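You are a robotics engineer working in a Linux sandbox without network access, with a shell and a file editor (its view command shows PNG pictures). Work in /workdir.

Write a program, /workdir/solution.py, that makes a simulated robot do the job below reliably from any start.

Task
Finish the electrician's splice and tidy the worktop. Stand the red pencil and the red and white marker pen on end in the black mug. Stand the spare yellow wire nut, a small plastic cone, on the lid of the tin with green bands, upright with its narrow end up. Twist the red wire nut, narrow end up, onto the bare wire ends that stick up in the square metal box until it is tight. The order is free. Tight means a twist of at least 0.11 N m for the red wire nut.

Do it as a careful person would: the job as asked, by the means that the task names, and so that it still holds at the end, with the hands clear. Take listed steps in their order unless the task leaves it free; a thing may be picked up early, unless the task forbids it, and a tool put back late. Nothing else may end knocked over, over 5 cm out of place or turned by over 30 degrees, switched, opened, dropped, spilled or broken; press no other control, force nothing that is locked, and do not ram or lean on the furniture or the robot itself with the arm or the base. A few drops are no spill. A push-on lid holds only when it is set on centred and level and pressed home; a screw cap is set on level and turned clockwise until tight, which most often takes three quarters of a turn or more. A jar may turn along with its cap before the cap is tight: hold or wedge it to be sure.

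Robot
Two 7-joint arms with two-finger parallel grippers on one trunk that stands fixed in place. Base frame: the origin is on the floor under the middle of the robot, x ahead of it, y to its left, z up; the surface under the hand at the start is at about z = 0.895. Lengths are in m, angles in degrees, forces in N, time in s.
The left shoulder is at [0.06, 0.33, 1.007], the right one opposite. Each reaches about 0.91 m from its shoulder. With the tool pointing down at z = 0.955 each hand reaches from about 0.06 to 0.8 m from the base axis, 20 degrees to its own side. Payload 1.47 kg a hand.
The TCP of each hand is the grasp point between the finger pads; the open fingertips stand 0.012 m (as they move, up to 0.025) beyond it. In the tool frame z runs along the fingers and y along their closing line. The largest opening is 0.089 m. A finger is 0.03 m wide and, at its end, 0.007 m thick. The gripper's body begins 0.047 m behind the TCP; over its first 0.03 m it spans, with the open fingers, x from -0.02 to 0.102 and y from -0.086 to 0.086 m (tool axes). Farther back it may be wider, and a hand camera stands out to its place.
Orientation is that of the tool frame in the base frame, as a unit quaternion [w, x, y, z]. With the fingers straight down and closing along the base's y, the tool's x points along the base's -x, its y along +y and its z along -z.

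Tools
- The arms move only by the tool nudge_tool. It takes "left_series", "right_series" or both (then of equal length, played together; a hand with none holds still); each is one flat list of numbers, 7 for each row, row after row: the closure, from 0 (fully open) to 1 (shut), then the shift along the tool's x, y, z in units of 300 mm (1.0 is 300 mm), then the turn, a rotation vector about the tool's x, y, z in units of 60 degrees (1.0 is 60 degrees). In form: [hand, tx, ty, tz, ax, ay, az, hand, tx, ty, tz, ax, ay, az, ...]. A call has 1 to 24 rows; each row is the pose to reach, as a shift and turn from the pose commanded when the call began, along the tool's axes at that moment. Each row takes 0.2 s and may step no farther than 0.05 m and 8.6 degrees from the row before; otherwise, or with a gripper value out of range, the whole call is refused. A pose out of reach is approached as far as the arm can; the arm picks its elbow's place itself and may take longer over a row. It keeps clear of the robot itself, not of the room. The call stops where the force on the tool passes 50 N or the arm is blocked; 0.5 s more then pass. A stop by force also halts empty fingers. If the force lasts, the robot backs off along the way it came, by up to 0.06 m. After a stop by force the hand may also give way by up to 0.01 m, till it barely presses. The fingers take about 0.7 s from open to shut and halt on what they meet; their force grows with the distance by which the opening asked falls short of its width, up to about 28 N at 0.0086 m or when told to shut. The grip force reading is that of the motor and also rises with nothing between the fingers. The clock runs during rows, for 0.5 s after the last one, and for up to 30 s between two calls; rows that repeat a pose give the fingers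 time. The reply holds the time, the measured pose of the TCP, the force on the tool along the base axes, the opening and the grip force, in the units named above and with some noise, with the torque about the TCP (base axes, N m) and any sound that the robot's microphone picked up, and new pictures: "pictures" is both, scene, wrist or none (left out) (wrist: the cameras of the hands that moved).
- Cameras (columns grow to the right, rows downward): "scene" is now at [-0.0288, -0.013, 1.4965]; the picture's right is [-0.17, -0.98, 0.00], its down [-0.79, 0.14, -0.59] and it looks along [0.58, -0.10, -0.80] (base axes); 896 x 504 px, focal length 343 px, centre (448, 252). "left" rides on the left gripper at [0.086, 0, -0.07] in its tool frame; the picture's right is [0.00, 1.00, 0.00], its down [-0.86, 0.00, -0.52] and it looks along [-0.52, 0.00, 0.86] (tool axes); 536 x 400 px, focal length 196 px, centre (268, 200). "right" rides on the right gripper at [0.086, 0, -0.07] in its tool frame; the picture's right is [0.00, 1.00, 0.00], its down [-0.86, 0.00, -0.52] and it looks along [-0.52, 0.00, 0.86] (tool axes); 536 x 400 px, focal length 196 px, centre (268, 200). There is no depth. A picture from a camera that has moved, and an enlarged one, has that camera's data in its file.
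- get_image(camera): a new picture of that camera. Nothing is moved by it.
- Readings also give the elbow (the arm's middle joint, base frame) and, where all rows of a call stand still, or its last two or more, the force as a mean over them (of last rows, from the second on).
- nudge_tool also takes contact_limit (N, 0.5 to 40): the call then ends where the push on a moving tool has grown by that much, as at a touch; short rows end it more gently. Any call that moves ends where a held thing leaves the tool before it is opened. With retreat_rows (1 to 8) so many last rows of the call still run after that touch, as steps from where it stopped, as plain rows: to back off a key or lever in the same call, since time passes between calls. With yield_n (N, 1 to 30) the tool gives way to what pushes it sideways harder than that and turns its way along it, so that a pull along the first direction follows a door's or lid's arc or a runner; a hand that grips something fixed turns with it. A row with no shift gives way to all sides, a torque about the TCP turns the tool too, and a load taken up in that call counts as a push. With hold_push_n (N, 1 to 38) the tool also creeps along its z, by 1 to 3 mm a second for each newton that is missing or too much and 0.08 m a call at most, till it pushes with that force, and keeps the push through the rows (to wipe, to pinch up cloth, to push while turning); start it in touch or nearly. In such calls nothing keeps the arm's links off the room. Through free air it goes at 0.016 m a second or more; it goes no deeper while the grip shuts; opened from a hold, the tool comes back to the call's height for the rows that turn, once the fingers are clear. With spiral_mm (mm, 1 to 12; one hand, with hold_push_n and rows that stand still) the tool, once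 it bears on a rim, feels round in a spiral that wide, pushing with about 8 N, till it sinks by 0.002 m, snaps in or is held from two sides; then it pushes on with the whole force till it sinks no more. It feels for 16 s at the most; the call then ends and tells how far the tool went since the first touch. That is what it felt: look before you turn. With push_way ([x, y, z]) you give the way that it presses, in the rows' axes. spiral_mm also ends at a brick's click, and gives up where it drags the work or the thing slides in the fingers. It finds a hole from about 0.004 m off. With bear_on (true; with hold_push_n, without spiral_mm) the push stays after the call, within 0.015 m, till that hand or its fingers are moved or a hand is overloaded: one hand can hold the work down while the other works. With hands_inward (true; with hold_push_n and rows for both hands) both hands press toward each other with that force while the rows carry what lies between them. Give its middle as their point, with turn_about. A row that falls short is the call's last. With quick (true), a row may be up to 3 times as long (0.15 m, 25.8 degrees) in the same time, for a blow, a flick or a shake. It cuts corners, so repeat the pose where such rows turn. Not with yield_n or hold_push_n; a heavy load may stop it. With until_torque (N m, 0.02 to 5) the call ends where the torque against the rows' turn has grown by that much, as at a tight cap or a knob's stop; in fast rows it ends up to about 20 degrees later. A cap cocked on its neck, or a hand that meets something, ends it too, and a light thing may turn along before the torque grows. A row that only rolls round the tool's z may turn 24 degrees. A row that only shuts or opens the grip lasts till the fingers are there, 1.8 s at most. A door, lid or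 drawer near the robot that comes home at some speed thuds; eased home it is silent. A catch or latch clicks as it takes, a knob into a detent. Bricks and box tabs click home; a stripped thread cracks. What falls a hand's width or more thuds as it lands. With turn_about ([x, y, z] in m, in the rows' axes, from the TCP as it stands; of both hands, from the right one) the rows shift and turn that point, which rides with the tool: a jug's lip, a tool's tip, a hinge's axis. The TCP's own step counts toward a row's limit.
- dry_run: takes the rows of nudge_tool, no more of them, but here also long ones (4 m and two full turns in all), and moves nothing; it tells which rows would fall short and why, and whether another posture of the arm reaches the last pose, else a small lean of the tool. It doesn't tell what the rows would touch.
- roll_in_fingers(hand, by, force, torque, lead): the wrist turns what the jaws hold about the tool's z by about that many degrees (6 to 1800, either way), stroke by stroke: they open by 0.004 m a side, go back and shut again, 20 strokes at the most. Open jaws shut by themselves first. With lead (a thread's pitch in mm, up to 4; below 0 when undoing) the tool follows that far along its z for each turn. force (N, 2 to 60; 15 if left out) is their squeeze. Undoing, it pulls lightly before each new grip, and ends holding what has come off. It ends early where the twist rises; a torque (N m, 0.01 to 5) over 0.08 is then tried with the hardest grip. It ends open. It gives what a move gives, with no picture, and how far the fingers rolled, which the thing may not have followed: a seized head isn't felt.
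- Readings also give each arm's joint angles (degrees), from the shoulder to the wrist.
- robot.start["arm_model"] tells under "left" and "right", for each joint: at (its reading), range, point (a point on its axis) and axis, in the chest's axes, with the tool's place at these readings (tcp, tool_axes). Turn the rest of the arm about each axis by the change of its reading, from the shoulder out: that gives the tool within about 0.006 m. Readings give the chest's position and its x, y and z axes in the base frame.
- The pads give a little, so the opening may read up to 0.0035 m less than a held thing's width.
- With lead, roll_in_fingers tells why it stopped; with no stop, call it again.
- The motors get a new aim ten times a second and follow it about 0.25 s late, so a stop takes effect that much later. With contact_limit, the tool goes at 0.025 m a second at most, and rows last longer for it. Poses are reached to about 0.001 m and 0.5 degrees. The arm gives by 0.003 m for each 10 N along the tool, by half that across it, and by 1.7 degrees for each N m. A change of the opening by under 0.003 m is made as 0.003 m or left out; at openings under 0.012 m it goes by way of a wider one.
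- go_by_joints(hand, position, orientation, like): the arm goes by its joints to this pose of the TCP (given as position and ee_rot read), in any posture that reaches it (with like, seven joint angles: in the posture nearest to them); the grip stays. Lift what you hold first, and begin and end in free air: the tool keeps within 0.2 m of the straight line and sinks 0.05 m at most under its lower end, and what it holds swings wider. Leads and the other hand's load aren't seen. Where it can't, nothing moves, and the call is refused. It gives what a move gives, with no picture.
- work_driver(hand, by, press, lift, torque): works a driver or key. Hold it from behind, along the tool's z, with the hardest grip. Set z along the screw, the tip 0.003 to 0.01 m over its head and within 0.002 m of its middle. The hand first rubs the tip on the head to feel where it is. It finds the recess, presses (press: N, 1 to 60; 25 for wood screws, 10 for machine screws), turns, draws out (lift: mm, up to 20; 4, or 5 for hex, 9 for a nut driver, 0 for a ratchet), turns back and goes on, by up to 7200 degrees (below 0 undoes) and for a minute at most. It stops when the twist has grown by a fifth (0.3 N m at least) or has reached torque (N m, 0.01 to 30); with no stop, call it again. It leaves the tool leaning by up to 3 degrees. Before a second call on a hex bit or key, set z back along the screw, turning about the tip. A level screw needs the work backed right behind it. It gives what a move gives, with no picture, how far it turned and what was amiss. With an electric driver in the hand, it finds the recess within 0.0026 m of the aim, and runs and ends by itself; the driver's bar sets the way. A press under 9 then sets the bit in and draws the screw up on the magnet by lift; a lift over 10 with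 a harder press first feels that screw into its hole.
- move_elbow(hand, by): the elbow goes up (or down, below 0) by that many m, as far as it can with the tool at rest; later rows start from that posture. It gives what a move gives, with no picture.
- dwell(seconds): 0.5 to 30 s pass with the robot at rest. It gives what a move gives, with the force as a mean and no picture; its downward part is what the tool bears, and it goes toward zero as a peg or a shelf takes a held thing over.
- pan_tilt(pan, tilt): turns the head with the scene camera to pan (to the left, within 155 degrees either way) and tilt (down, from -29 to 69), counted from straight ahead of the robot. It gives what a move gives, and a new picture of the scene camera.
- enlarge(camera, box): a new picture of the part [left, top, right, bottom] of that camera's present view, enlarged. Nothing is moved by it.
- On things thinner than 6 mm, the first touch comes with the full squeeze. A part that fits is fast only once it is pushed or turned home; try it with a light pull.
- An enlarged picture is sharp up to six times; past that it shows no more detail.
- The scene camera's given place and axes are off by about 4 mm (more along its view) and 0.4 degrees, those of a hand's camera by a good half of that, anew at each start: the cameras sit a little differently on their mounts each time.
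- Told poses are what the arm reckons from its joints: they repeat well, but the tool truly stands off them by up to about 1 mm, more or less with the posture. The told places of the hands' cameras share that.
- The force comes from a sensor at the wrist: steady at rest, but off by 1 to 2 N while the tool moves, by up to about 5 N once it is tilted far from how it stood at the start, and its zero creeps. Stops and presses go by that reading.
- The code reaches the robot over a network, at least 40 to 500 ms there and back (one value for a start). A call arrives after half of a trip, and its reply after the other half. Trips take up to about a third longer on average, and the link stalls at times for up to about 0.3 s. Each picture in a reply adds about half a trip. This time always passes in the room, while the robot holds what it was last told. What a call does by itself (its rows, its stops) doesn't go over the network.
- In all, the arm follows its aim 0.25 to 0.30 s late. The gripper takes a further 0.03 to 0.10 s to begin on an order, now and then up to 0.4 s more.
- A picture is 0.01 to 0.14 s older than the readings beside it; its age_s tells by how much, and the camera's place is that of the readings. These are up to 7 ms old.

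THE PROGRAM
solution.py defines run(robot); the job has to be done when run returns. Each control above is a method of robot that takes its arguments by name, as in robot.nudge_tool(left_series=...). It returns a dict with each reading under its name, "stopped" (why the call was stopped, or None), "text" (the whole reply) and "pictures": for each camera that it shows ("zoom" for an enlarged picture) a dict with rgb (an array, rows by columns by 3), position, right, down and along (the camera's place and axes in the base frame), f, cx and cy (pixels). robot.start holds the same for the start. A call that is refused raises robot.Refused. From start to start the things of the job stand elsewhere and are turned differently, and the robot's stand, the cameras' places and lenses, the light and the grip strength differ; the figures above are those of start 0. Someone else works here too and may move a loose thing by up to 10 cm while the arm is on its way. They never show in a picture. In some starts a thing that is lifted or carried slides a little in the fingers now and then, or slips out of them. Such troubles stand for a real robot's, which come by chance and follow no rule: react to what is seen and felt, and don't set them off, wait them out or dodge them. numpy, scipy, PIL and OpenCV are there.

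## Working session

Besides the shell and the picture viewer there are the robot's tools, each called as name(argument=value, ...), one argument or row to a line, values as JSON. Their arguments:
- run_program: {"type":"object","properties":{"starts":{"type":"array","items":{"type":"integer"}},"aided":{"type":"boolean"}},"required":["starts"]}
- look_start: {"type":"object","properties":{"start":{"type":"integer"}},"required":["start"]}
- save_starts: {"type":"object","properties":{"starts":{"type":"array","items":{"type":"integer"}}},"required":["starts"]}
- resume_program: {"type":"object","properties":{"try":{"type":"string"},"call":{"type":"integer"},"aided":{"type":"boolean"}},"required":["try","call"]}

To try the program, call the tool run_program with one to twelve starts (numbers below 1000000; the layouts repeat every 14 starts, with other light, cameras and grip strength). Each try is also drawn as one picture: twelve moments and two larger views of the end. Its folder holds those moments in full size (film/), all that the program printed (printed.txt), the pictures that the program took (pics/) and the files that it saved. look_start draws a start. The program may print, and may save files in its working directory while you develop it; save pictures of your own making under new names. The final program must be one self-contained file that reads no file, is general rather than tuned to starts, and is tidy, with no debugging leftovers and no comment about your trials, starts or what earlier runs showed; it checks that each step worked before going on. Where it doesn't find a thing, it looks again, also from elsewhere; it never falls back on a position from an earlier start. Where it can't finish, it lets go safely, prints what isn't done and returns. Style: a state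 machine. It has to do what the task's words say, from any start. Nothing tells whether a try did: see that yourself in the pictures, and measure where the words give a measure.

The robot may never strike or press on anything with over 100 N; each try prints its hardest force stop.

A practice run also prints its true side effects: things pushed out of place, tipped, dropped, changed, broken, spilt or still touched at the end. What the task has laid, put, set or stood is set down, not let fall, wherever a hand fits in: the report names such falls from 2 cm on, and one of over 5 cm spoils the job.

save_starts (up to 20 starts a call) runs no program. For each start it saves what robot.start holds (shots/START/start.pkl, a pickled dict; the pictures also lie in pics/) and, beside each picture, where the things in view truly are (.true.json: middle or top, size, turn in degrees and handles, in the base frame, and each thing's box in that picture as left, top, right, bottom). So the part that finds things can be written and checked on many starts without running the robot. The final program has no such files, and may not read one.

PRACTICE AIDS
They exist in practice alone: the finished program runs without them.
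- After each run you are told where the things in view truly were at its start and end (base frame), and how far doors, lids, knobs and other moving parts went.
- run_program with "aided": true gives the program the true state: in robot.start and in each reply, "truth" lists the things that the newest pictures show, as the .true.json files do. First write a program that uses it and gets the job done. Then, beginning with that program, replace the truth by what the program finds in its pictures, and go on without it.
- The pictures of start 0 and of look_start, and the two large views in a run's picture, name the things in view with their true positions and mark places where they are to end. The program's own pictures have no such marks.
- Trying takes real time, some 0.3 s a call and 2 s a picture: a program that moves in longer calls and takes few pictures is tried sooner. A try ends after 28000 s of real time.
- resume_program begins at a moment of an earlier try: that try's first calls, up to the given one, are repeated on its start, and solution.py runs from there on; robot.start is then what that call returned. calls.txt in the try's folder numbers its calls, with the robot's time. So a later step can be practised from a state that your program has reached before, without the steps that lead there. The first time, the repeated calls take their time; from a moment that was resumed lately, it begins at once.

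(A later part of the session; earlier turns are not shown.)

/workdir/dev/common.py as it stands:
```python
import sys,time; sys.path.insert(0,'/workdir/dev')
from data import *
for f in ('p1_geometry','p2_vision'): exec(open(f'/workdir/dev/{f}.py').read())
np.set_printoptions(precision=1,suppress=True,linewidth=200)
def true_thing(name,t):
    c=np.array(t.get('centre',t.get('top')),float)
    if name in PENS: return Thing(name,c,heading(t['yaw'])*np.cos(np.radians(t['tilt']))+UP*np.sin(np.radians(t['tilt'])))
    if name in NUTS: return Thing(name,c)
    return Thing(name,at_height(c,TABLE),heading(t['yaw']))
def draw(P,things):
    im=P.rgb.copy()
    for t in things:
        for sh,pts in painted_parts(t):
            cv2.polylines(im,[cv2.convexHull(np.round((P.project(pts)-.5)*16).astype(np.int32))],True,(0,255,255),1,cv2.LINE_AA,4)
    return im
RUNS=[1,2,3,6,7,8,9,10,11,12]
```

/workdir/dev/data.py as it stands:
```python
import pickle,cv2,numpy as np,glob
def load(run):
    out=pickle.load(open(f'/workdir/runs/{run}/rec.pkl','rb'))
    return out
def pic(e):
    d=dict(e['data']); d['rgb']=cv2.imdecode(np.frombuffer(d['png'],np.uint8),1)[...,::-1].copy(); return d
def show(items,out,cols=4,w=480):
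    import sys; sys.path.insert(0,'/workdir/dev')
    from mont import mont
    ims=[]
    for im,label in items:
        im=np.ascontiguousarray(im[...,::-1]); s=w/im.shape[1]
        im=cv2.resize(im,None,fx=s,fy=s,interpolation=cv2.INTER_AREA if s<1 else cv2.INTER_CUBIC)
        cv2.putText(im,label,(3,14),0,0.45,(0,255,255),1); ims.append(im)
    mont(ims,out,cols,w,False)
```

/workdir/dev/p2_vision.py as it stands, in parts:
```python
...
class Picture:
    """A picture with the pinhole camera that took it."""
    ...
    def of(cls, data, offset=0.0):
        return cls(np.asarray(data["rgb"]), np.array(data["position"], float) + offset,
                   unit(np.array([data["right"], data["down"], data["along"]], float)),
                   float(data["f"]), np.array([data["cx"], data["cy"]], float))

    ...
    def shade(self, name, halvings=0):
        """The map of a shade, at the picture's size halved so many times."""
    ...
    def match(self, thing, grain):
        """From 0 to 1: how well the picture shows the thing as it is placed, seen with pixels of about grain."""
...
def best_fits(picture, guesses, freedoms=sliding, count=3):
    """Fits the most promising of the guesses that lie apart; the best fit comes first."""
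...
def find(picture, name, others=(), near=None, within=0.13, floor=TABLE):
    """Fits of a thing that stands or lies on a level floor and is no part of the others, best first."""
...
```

View /workdir/runs/010_start1/film.png

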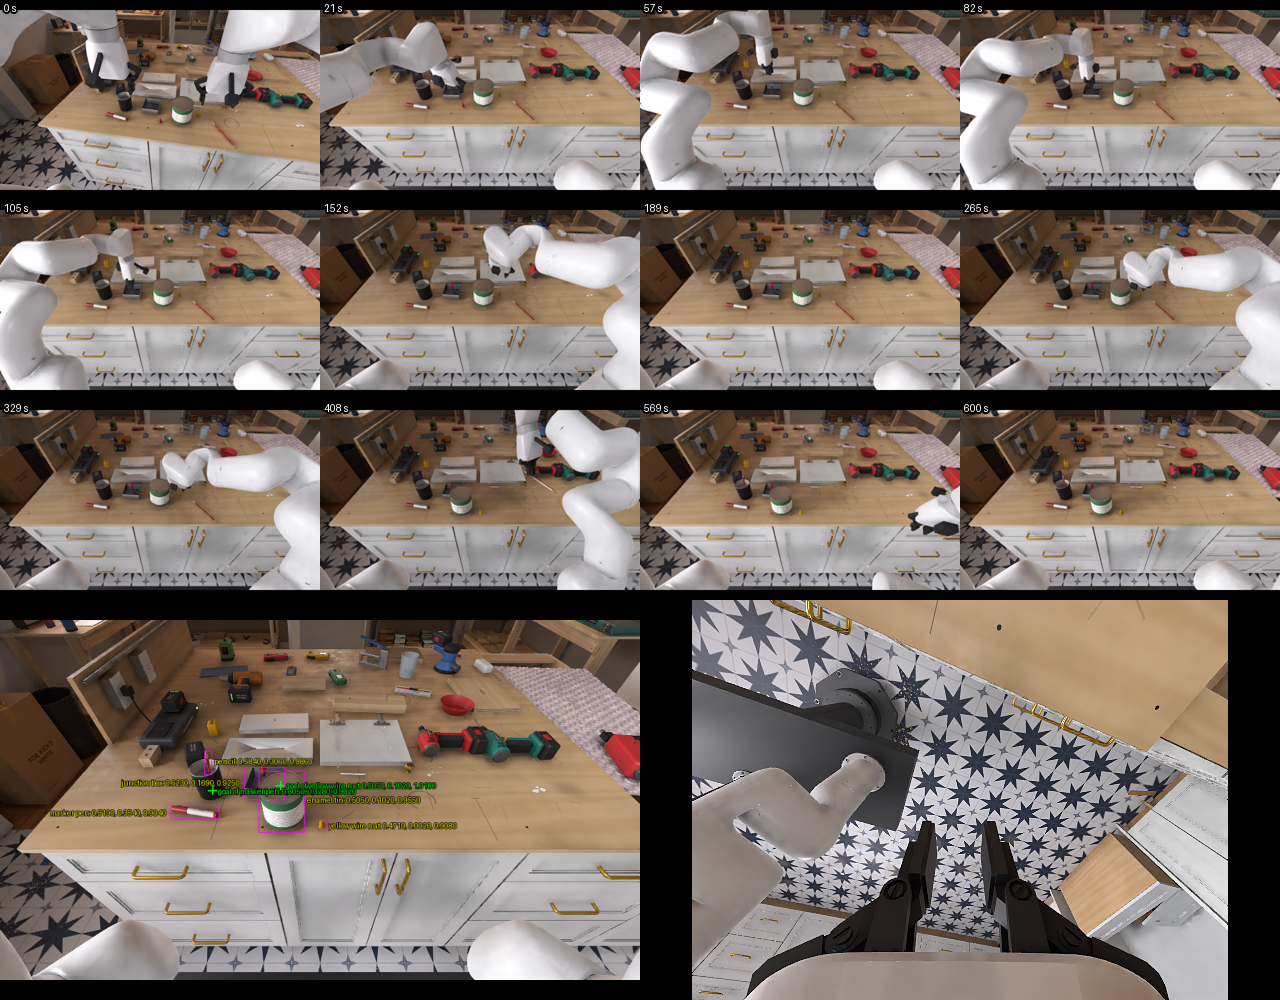

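```bash
cd /workdir; head -3 runs/010_start1/log.txt | cut -c1-900; cat > dev/t_s.py <<'EOF'
from common import *
def survey_pic(R,k=0):
    # rebuild the k-th pieced picture
    groups=[];last=None
    for e in R:
        if e['tag'].startswith('survey') and e['cam']=='zoom':
            if last is None or e['n']!=last+1: groups.append([])
            groups[-1].append(e); last=e['n']
    g=groups[k]
    view=Picture.of(pic([e for e in R if e['cam']=='scene'][1]))
    Ps=[Picture.of(pic(e)) for e in g]
    cs=[np.round(view.centre-P.centre*view.focal/P.focal).astype(int) for P in Ps]
    size=view.size//3; low=np.min(cs,0); high=np.max(cs,0)+size
    canvas=np.zeros((*((high-low)*3)[::-1],3),np.uint8)
    for P,c in zip(Ps,cs):
        (x,y),(w,h)=(c-low)*3,size*3
        canvas[y:y+h,x:x+w]=cv2.resize(P.rgb,(int(w),int(h)),interpolation=cv2.INTER_AREA)
    return Picture(canvas,P.position,P.axes,view.focal*3,(view.centre-low)*3),g[0],len(groups)
if __name__=='__main__':
    R=load(sys.argv[1]); P,e,n=survey_pic(R,int(sys.argv[2]))
    T=true_thing('tin',e['truth']['tin']); print(P.size,P.match(T,0.002),best_fits(P,[T]))
    print([(t.centre.round(3),t.score) for t in find(P,'tin')])
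    im=draw(P,[T])
    sh=np.dstack([P.shade('plain'),P.shade('green'),P.shade('pale')])*255
    cv2.imwrite('/workdir/v/s.png',np.vstack([im,sh.astype(np.uint8)])[...,::-1])
EOF
cd dev; python3 t_s.py 010_start1 0
```

```text
[0 t0.0] STATE survey red nut left q [  48  -25  -15   92   -7  112 -148]
[15 t10.0]   things <tin [ 0.777 -0.052  0.895] ax [1. 0. 0.] s0.49 err [211. -38.]> <mug [0.605 0.325 0.895] ax [-0.63 -0.78  0.  ] s0.71 err [-0.1 -2.6]> <box [0.622 0.165 0.895] ax [ 1.   -0.02  0.  ] s0.70 err [-0. -3.]> <marker [0.517 0.352 0.904] ax [0.2  0.98 0.  ] s0.88 err [-2.  -2.5]> <pencil [ 0.484 -0.241  0.899] ax [-0.84 -0.54  0.  ] s0.92 err [-2.5 -8.4]> <red nut [0.52  0.097 0.908] ax [0. 0. 1.] s0.95 err [ 0.2 -3.4]> <yellow nut [ 0.605 -0.114  0.908] ax [0. 0. 1.] s0.75 err [ 1.7 -5.1]>
[15 t10.0] STATE locate red nut left q [-44 -22   1  96   0 106 -63]
[2685  756] 0.4765043906453064 [Thing(name='tin', centre=array([ 0.6, -0. ,  0.9]), axis=array([-0.1,  1. ,  0. ]), score=0.5692222114662777)]
[(array([ 0.8, -0.1,  0.9]), 0.4936788971678065), (array([ 0.8, -0.2,  0.9]), 0.46664783782569913), (array([ 0.3, -0.1,  0.9]), 0.45355907520484867), (array([ 0.8, -0.1,  0.9]), 0.45259881795987794), (array([ 0.3, -0.3,  0.9]), 0.43824073367622846), (array([0.3, 0.2, 0.9]), 0.4312618165015667)]
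```

View /workdir/v/s.png

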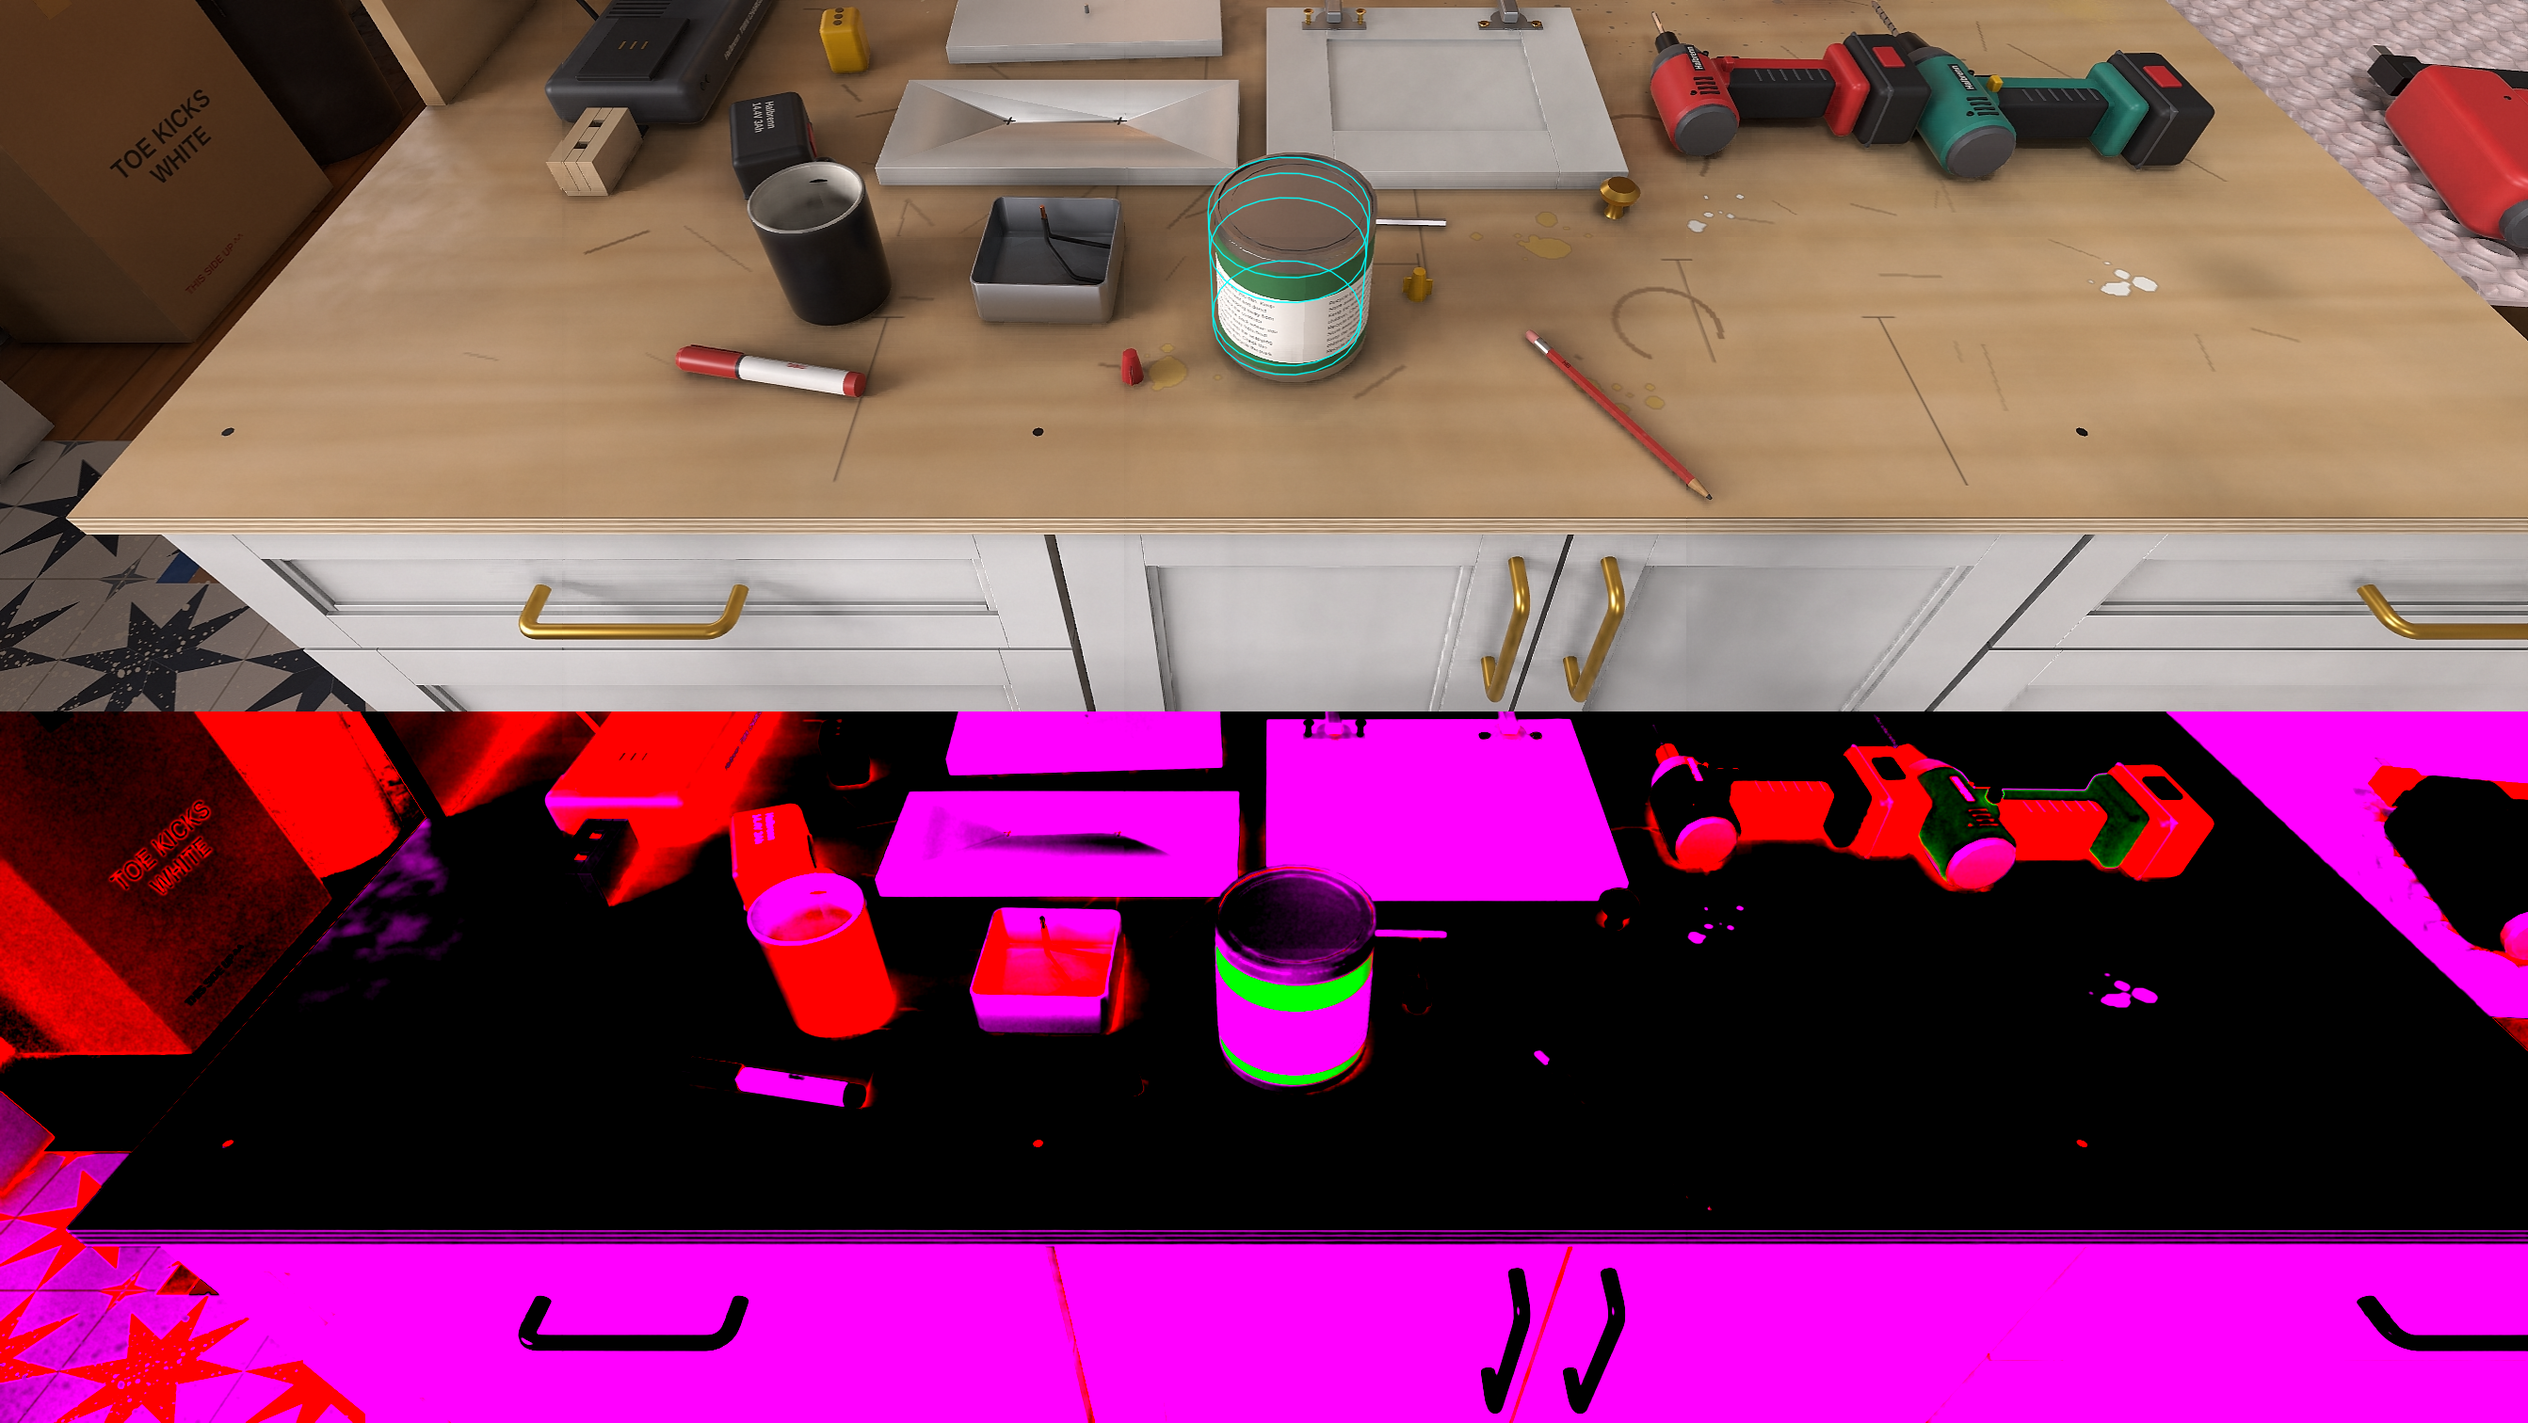

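```bash
cd /workdir/dev; cat > t_v.py <<'EOF'
from common import *
items=[]
for r in sys.argv[2:]:
    R=load(r)
    sel=[e for e in R if any(all(w in e['tag'] for w in alt.split('&')) for alt in sys.argv[1].split('|'))]
    for e in sel[:int(__import__('os').environ.get('N',4))]:
        items.append((pic(e)['rgb'],f"{r[4:]} {e['n']} {e['src']} {e['tag'][:40]}"))
show(items,'/workdir/v/v.png',cols=4,w=400)
EOF
N=5 python3 t_v.py 'check pencil|put_in_mug&confirm' 010_start0 010_start1 010_start3 010_start2
```

```text
(no output)
```

View /workdir/v/v.png

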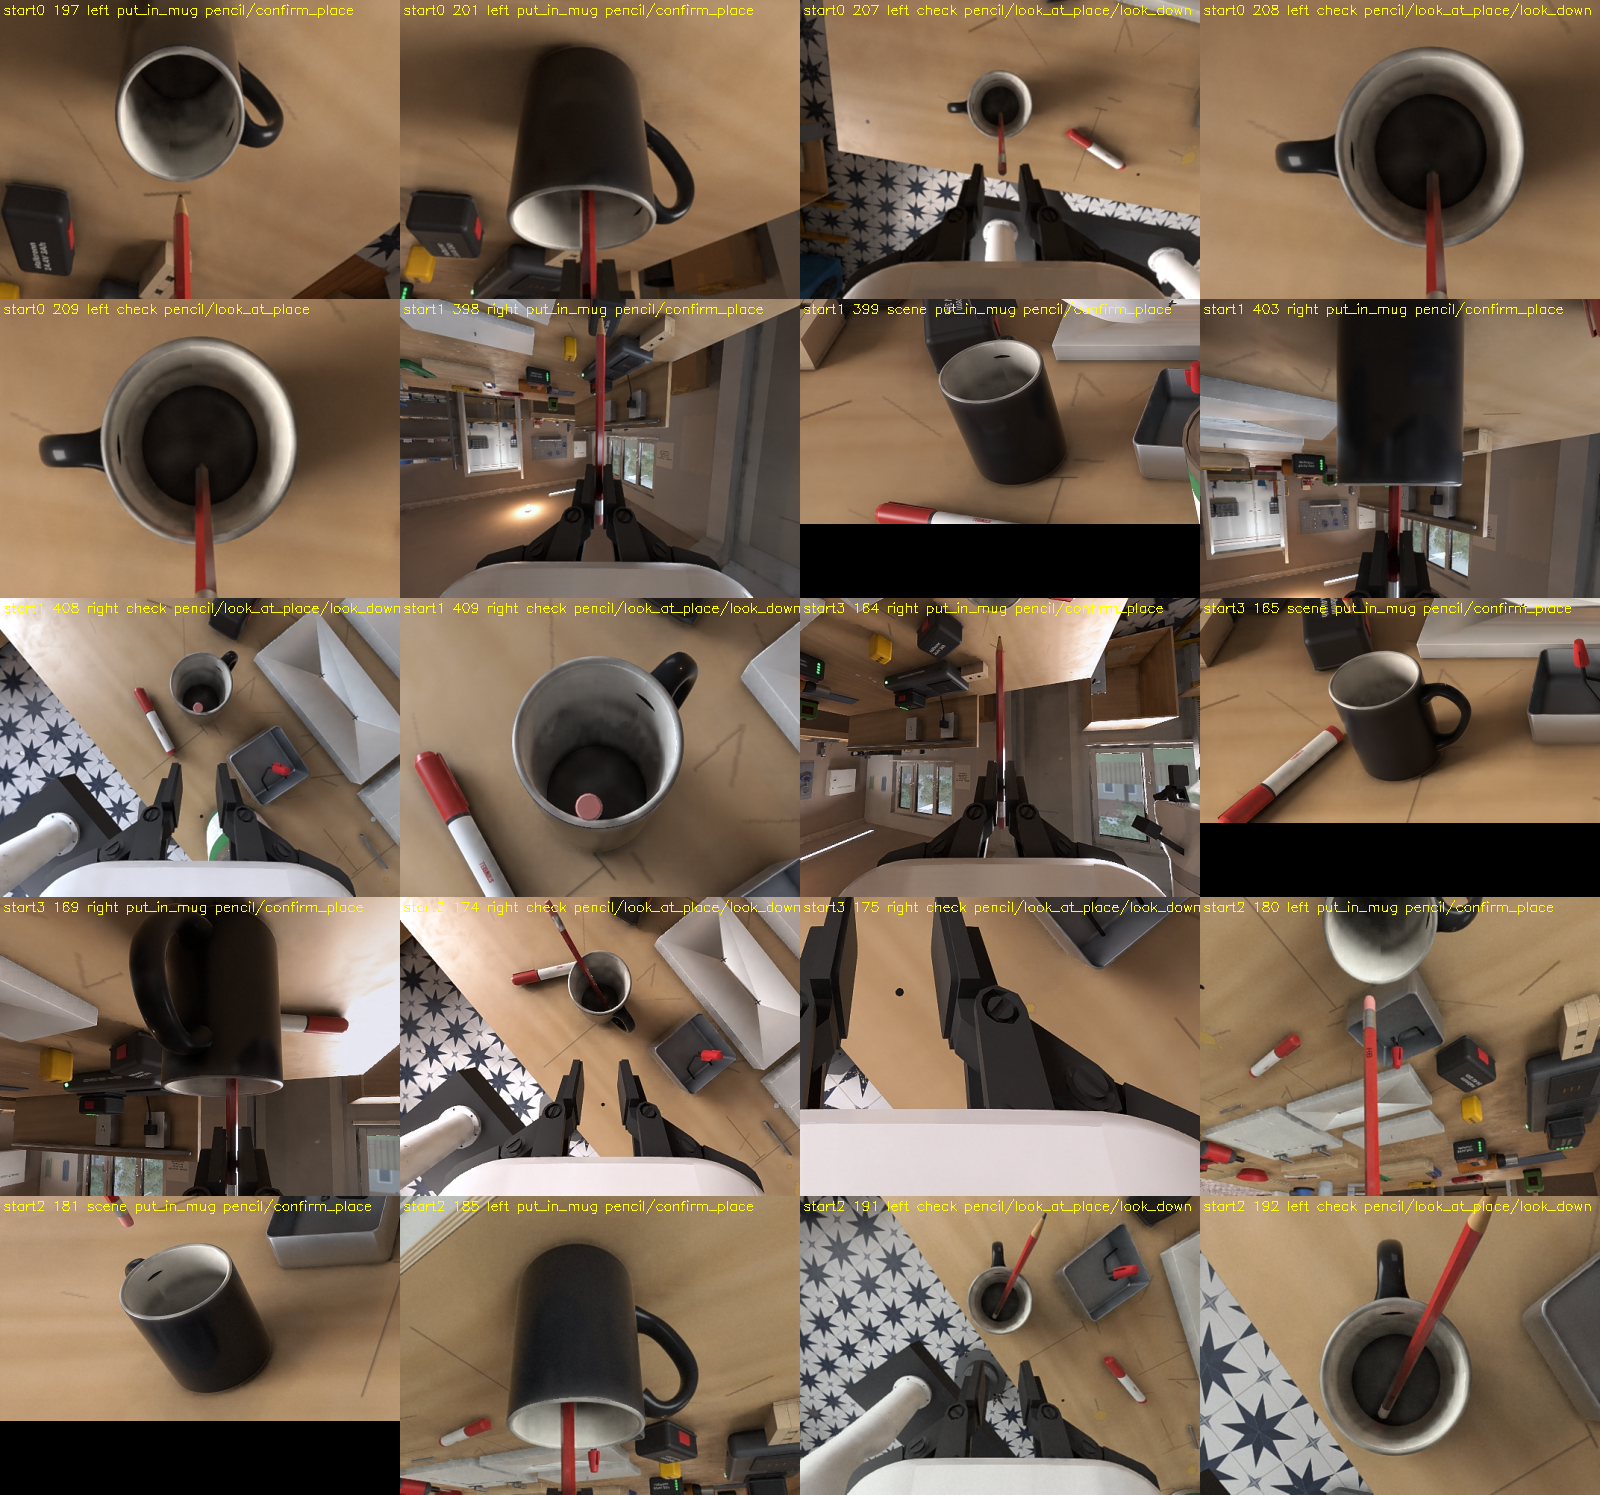

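```bash
cd /workdir/dev; cat t_find.py; cat t_wrist.py | head -40; python3 - <<'EOF'
from common import *
R=load('009_start1'); 
import collections
print(collections.Counter((e['tag'],e['cam']) for e in R)); print(R[5].keys())
EOF
cd ..; for s in 2 3; do grep "TROUBLE\|moved\|grasp (\|look_down\|look_at" runs/010_start$s/log.txt | cut -c1-150 | head -48 | tail -34; done
```

```text
exec(open('/workdir/dev/common.py').read())
import collections
out=collections.defaultdict(list)
for r in RUNS:
    R=load(f'009_start{r}')
    known=[]
    for name in VESSELS+PENS+NUTS:
        T=true_thing(name,R[6]['truth'][name]) if name in R[6]['truth'] else true_thing(name,[e for e in R if name in e['truth']][0]['truth'][name])
        t0=time.time(); F=[]
        for i in (4,5,6): F+=find(Picture.of(pic(R[i])),name,known)
        known+=[max(F,key=lambda f:f.score)]
        good=[f for f in F if apart(f.centre,T.centre)<0.02]; bad=[f for f in F if apart(f.centre,T.centre)>0.04]
        g=max(good,key=lambda f:f.score,default=None); b=max(bad,key=lambda f:f.score,default=None)
        out[name].append(f"{r:2d} {name:10s} "+(f"{g.score:.2f} err {(g.centre-T.centre)[:2]*1000} dyaw {wrap(bearing(g.axis)-bearing(T.axis)):.0f} up {g.upright}" if g else 'MISSED')+(f"   | bad {b.score:.2f} {b.centre[:2]*100}" if b else '')+f"  {time.time()-t0:.1f}s")
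for n in out: print('\n'.join(out[n]))
exec(open('/workdir/dev/common.py').read())
import collections
out=collections.defaultdict(list)
for r in RUNS:
    R=load(f'009_start{r}')
    for e in R:
        w=e['tag'].split(' ',1)
        if w[0] not in('look','hover') and e['tag']!='over tin': continue
        name=w[1]; T=true_thing(name,e['truth'][name]); P=Picture.of(pic(e))
        F=find(P,name,T.centre)
        good=[f for f in F if apart(f.centre,T.centre)<0.02]; bad=[f for f in F if apart(f.centre,T.centre)>0.03]
        g=max(good,key=lambda f:f.score,default=None); b=max(bad,key=lambda f:f.score,default=None)
        out[e['tag'],e['cam']=='zoom'].append((r,g.score if g else 0,apart(g.centre,T.centre)*1000 if g else 99,abs(wrap(bearing(g.axis)-bearing(T.axis))) if g else 0,g.upright if g else 0,b.score if b else 0))
for k in sorted(out):
    a=np.array(out[k],float); print(k); print('  run  ',a[:,0].astype(int)); print('  score',(a[:,1]*100).astype(int)); print('  bad  ',(a[:,5]*100).astype(int)); print('  err  ',a[:,2])
    if 'nut' in k[0]: print('  up',a[:,4].astype(int))
    elif 'tin' not in k[0]: print('  yaw',a[:,3].astype(int))
Counter({('survey', 'zoom'): 3, ('wire', 'zoom'): 2, ('over tin', 'zoom'): 2, ('look mug', 'left'): 2, ('look mug', 'zoom'): 2, ('over mug marker', 'zoom'): 2, ('', 'scene'): 1, ('', 'right'): 1, ('', 'left'): 1, ('survey', 'scene'): 1, ('survey', 'left'): 1, ('survey', 'right'): 1, ('look box', 'left'): 1, ('look box', 'zoom'): 1, ('look red nut', 'left'): 1, ('look red nut', 'zoom'): 1, ('hover red nut', 'zoom'): 1, ('shut red nut', 'zoom'): 1, ('lifted red nut', 'zoom'): 1, ('held red nut', 'zoom'): 1, ('on wire', 'zoom'): 1, ('look tin', 'right'): 1, ('look tin', 'zoom'): 1, ('look yellow nut', 'right'): 1, ('look yellow nut', 'zoom'):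 1, ('hover yellow nut', 'zoom'): 1, ('shut yellow nut', 'zoom'): 1, ('lifted yellow nut', 'zoom'): 1, ('on tin', 'zoom'): 1, ('look marker', 'left'): 1, ('look marker', 'zoom'): 1, ('hover marker', 'zoom'): 1, ('shut marker', 'zoom'): 1, ('lifted marker', 'zoom'): 1, ('over mug marker', 'left'): 1, ('look pencil', 'left'): 1, ('look pencil', 'zoom'): 1})
dict_keys(['cam', 'src', 'n', 'tag', 'data', 'truth', 'read'])
[99 t144.5]    look_at_place <red nut [0.624 0.354 0.971] ax [0. 0. 1.] s0.82 err [ 0.1 -0.9]>
[103 t149.0]    look_down <tin [ 0.605 -0.329  0.895] ax [1. 0. 0.] s0.83 err [-1. -2.]>
[104 t149.0]    look_at_place None
[107 t151.8]    look_down <yellow nut [ 0.497 -0.304  0.908] ax [0. 0. 1.] s0.76 err [-1.3 -0.3]>
[110 t158.4]   grasp (right, <pose [ 0.493 -0.301  0.927] yaw 135 tilt -15>, 0.5146, False)
[130 t183.7]    look_down <tin [ 0.607 -0.329  0.895] ax [1. 0. 0.] s0.92 err [ 1. -2.]>
[144 t201.2]    look_down <tin [ 0.607 -0.329  0.895] ax [1. 0. 0.] s0.89 err [ 1. -2.]>
[145 t201.2]    look_at_place <yellow nut [ 0.607 -0.327  1.028] ax [0. 0. 1.] s0.42 err [-1.2  0. ]>
[149 t205.7]    look_down <mug [0.47  0.41  0.895] ax [0.5  0.87 0.  ] s0.67 err [ 2.1 -1.6]>
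[150 t205.7]    look_at_place <marker [0.502 0.417 0.973] ax [ 0.11  0.26 -0.96] s0.32 err [-99.  275.9]>
[153 t208.7]    look_down <mug [0.47  0.41  0.895] ax [0.52 0.85 0.  ] s0.67 err [ 1.8 -1.6]>
[154 t208.7]    look_at_place None
[157 t212.4]    look_down <pencil [ 0.591 -0.067  0.899] ax [-0.74 -0.67  0.  ] s0.96 err [-2.8 -5.1]>
[159 t218.7]   grasp (left, <pose [ 0.545 -0.109  0.923] yaw 42 tilt 45>, 0.1674, False)
[187 t261.8]   TRUTH moved pencil [0.463, 0.418, 0.988] -> [0.485 0.42  0.974] 30.0 54 since 186
[192 t266.3]    look_down <mug [0.471 0.41  0.895] ax [0.52 0.85 0.  ] s0.75 err [ 2.6 -2.1]>
[193 t266.3]    look_at_place <pencil [0.5   0.426 0.99 ] ax [-0.02 -0.01 -1.  ] s0.74 err [15.1  5.8]>
[201 t277.0]    look_down <mug [0.469 0.41  0.895] ax [0.52 0.85 0.  ] s0.76 err [ 1.3 -2.3]>
[202 t277.0]    look_at_place None
[202 t277.0] TROUBLE it is not seen in its place
[215 t289.5]    look_down <mug [0.469 0.41  0.895] ax [0.52 0.85 0.  ] s0.77 err [ 1.4 -2.2]>
[216 t289.5]    look_at_place <marker [0.505 0.409 0.967] ax [ 0.13  0.37 -0.92] s0.37 err [-96.3 267.9]>
[223 t298.0]    look_down <mug [0.47  0.409 0.895] ax [0.52 0.85 0.  ] s0.76 err [ 1.5 -2.8]>
[224 t298.0]    look_at_place <marker [0.499 0.423 0.971] ax [-0.01 -0.03 -1.  ] s0.37 err [-102.   282.4]>
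[231 t306.5]    look_down <mug [0.47  0.41  0.895] ax [0.52 0.85 0.  ] s0.77 err [ 1.6 -2.3]>
[232 t306.5]    look_at_place <marker [0.505 0.426 0.974] ax [-0.12  0.02  0.99] s0.39 err [-96.  284.7]>
[239 t315.0]    look_down <mug [0.469 0.411 0.895] ax [0.54 0.84 0.  ] s0.76 err [ 0.9 -1. ]>
[240 t315.0]    look_at_place None
[240 t315.0] TROUBLE it is not seen in its place
[253 t327.5]    look_down <mug [0.47  0.41  0.895] ax [0.52 0.85 0.  ] s0.77 err [ 1.5 -2.1]>
[254 t327.5]    look_at_place <marker [0.507 0.42  0.974] ax [-0.15  0.11  0.98] s0.40 err [-94.3 279.5]>
[261 t336.3]    look_down <mug [0.469 0.41  0.895] ax [0.52 0.85 0.  ] s0.77 err [ 1.3 -2.3]>
[262 t336.3]    look_at_place None
[262 t336.3] TROUBLE it is not seen in its place
[139 t193.6]    look_down <mug [0.593 0.312 0.895] ax [ 0. -1.  0.] s0.65 err [3.7 0.1]>
[140 t193.6]    look_at_place <marker [0.615 0.339 0.974] ax [ 0.33  0.1  -0.94] s0.34 err [ 61.8 -74.5]>
[143 t196.5]    look_down <mug [0.591 0.312 0.895] ax [ 0.03 -1.    0.  ] s0.65 err [2.5 0.4]>
[144 t196.5]    look_at_place None
[148 t202.4]    look_down <pencil [0.587 0.023 0.899] ax [-0.84  0.54  0.  ] s0.96 err [ 6.7 -3.1]>
[148 t202.4]   grasp (right, <pose [0.537 0.055 0.924] yaw -33 tilt 35>, 0.1159, False)
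[175 t241.9]    look_down <mug [0.509 0.095 0.895] ax [ 0.68 -0.74  0.  ] s0.57 err [ -80.2 -217.2]>
[182 t244.7]    look_down None
[186 t250.6]    look_down <mug [ 0.327 -0.075  0.895] ax [0.98 0.21 0.  ] s0.54 err [-262.3 -386.8]>
[193 t252.7]    look_down <mug [ 0.337 -0.072  0.895] ax [-0.99 -0.15  0.  ] s0.59 err [-252.2 -383.6]>
[194 t252.7]    look_at_place None
[194 t252.7] TROUBLE it is not seen in its place
[208 t270.7]    look_down <mug [0.503 0.094 0.895] ax [ 0.63 -0.78  0.  ] s0.58 err [ -86.1 -217.8]>
[211 t274.4]    look_down <mug [ 0.408 -0.232  0.895] ax [-0.18  0.98  0.  ] s0.50 err [-180.6 -543.8]>
[219 t278.5]    look_down None
[222 t283.9]    look_down <mug [ 0.314 -0.091  0.895] ax [ 0.93 -0.38  0.  ] s0.54 err [-274.6 -403.4]>
[226 t286.4]    look_down <mug [ 0.332 -0.103  0.895] ax [-0.98  0.18  0.  ] s0.54 err [-256.6 -415.4]>
[227 t286.4]    look_at_place None
[232 t295.6]    look_down None
[237 t298.7]    look_down None
[243 t305.0]    look_down None
[248 t311.4]    look_down None
[254 t320.2]    look_down None
[257 t322.3]    look_down None
[260 t324.4]    look_down <pencil [0.56  0.365 0.899] ax [ 0.32 -0.95  0.  ] s0.75 err [-26.9  34.6]>
[263 t327.4]    look_down None
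[269 t330.4]    look_down None
[272 t333.6]    look_down None
[276 t337.9]    look_down None
[279 t341.3]    look_down None
[284 t345.8]    look_down None
[287 t349.2]    look_down None
[293 t357.9]    look_down None
[296 t360.3]    look_down None
```

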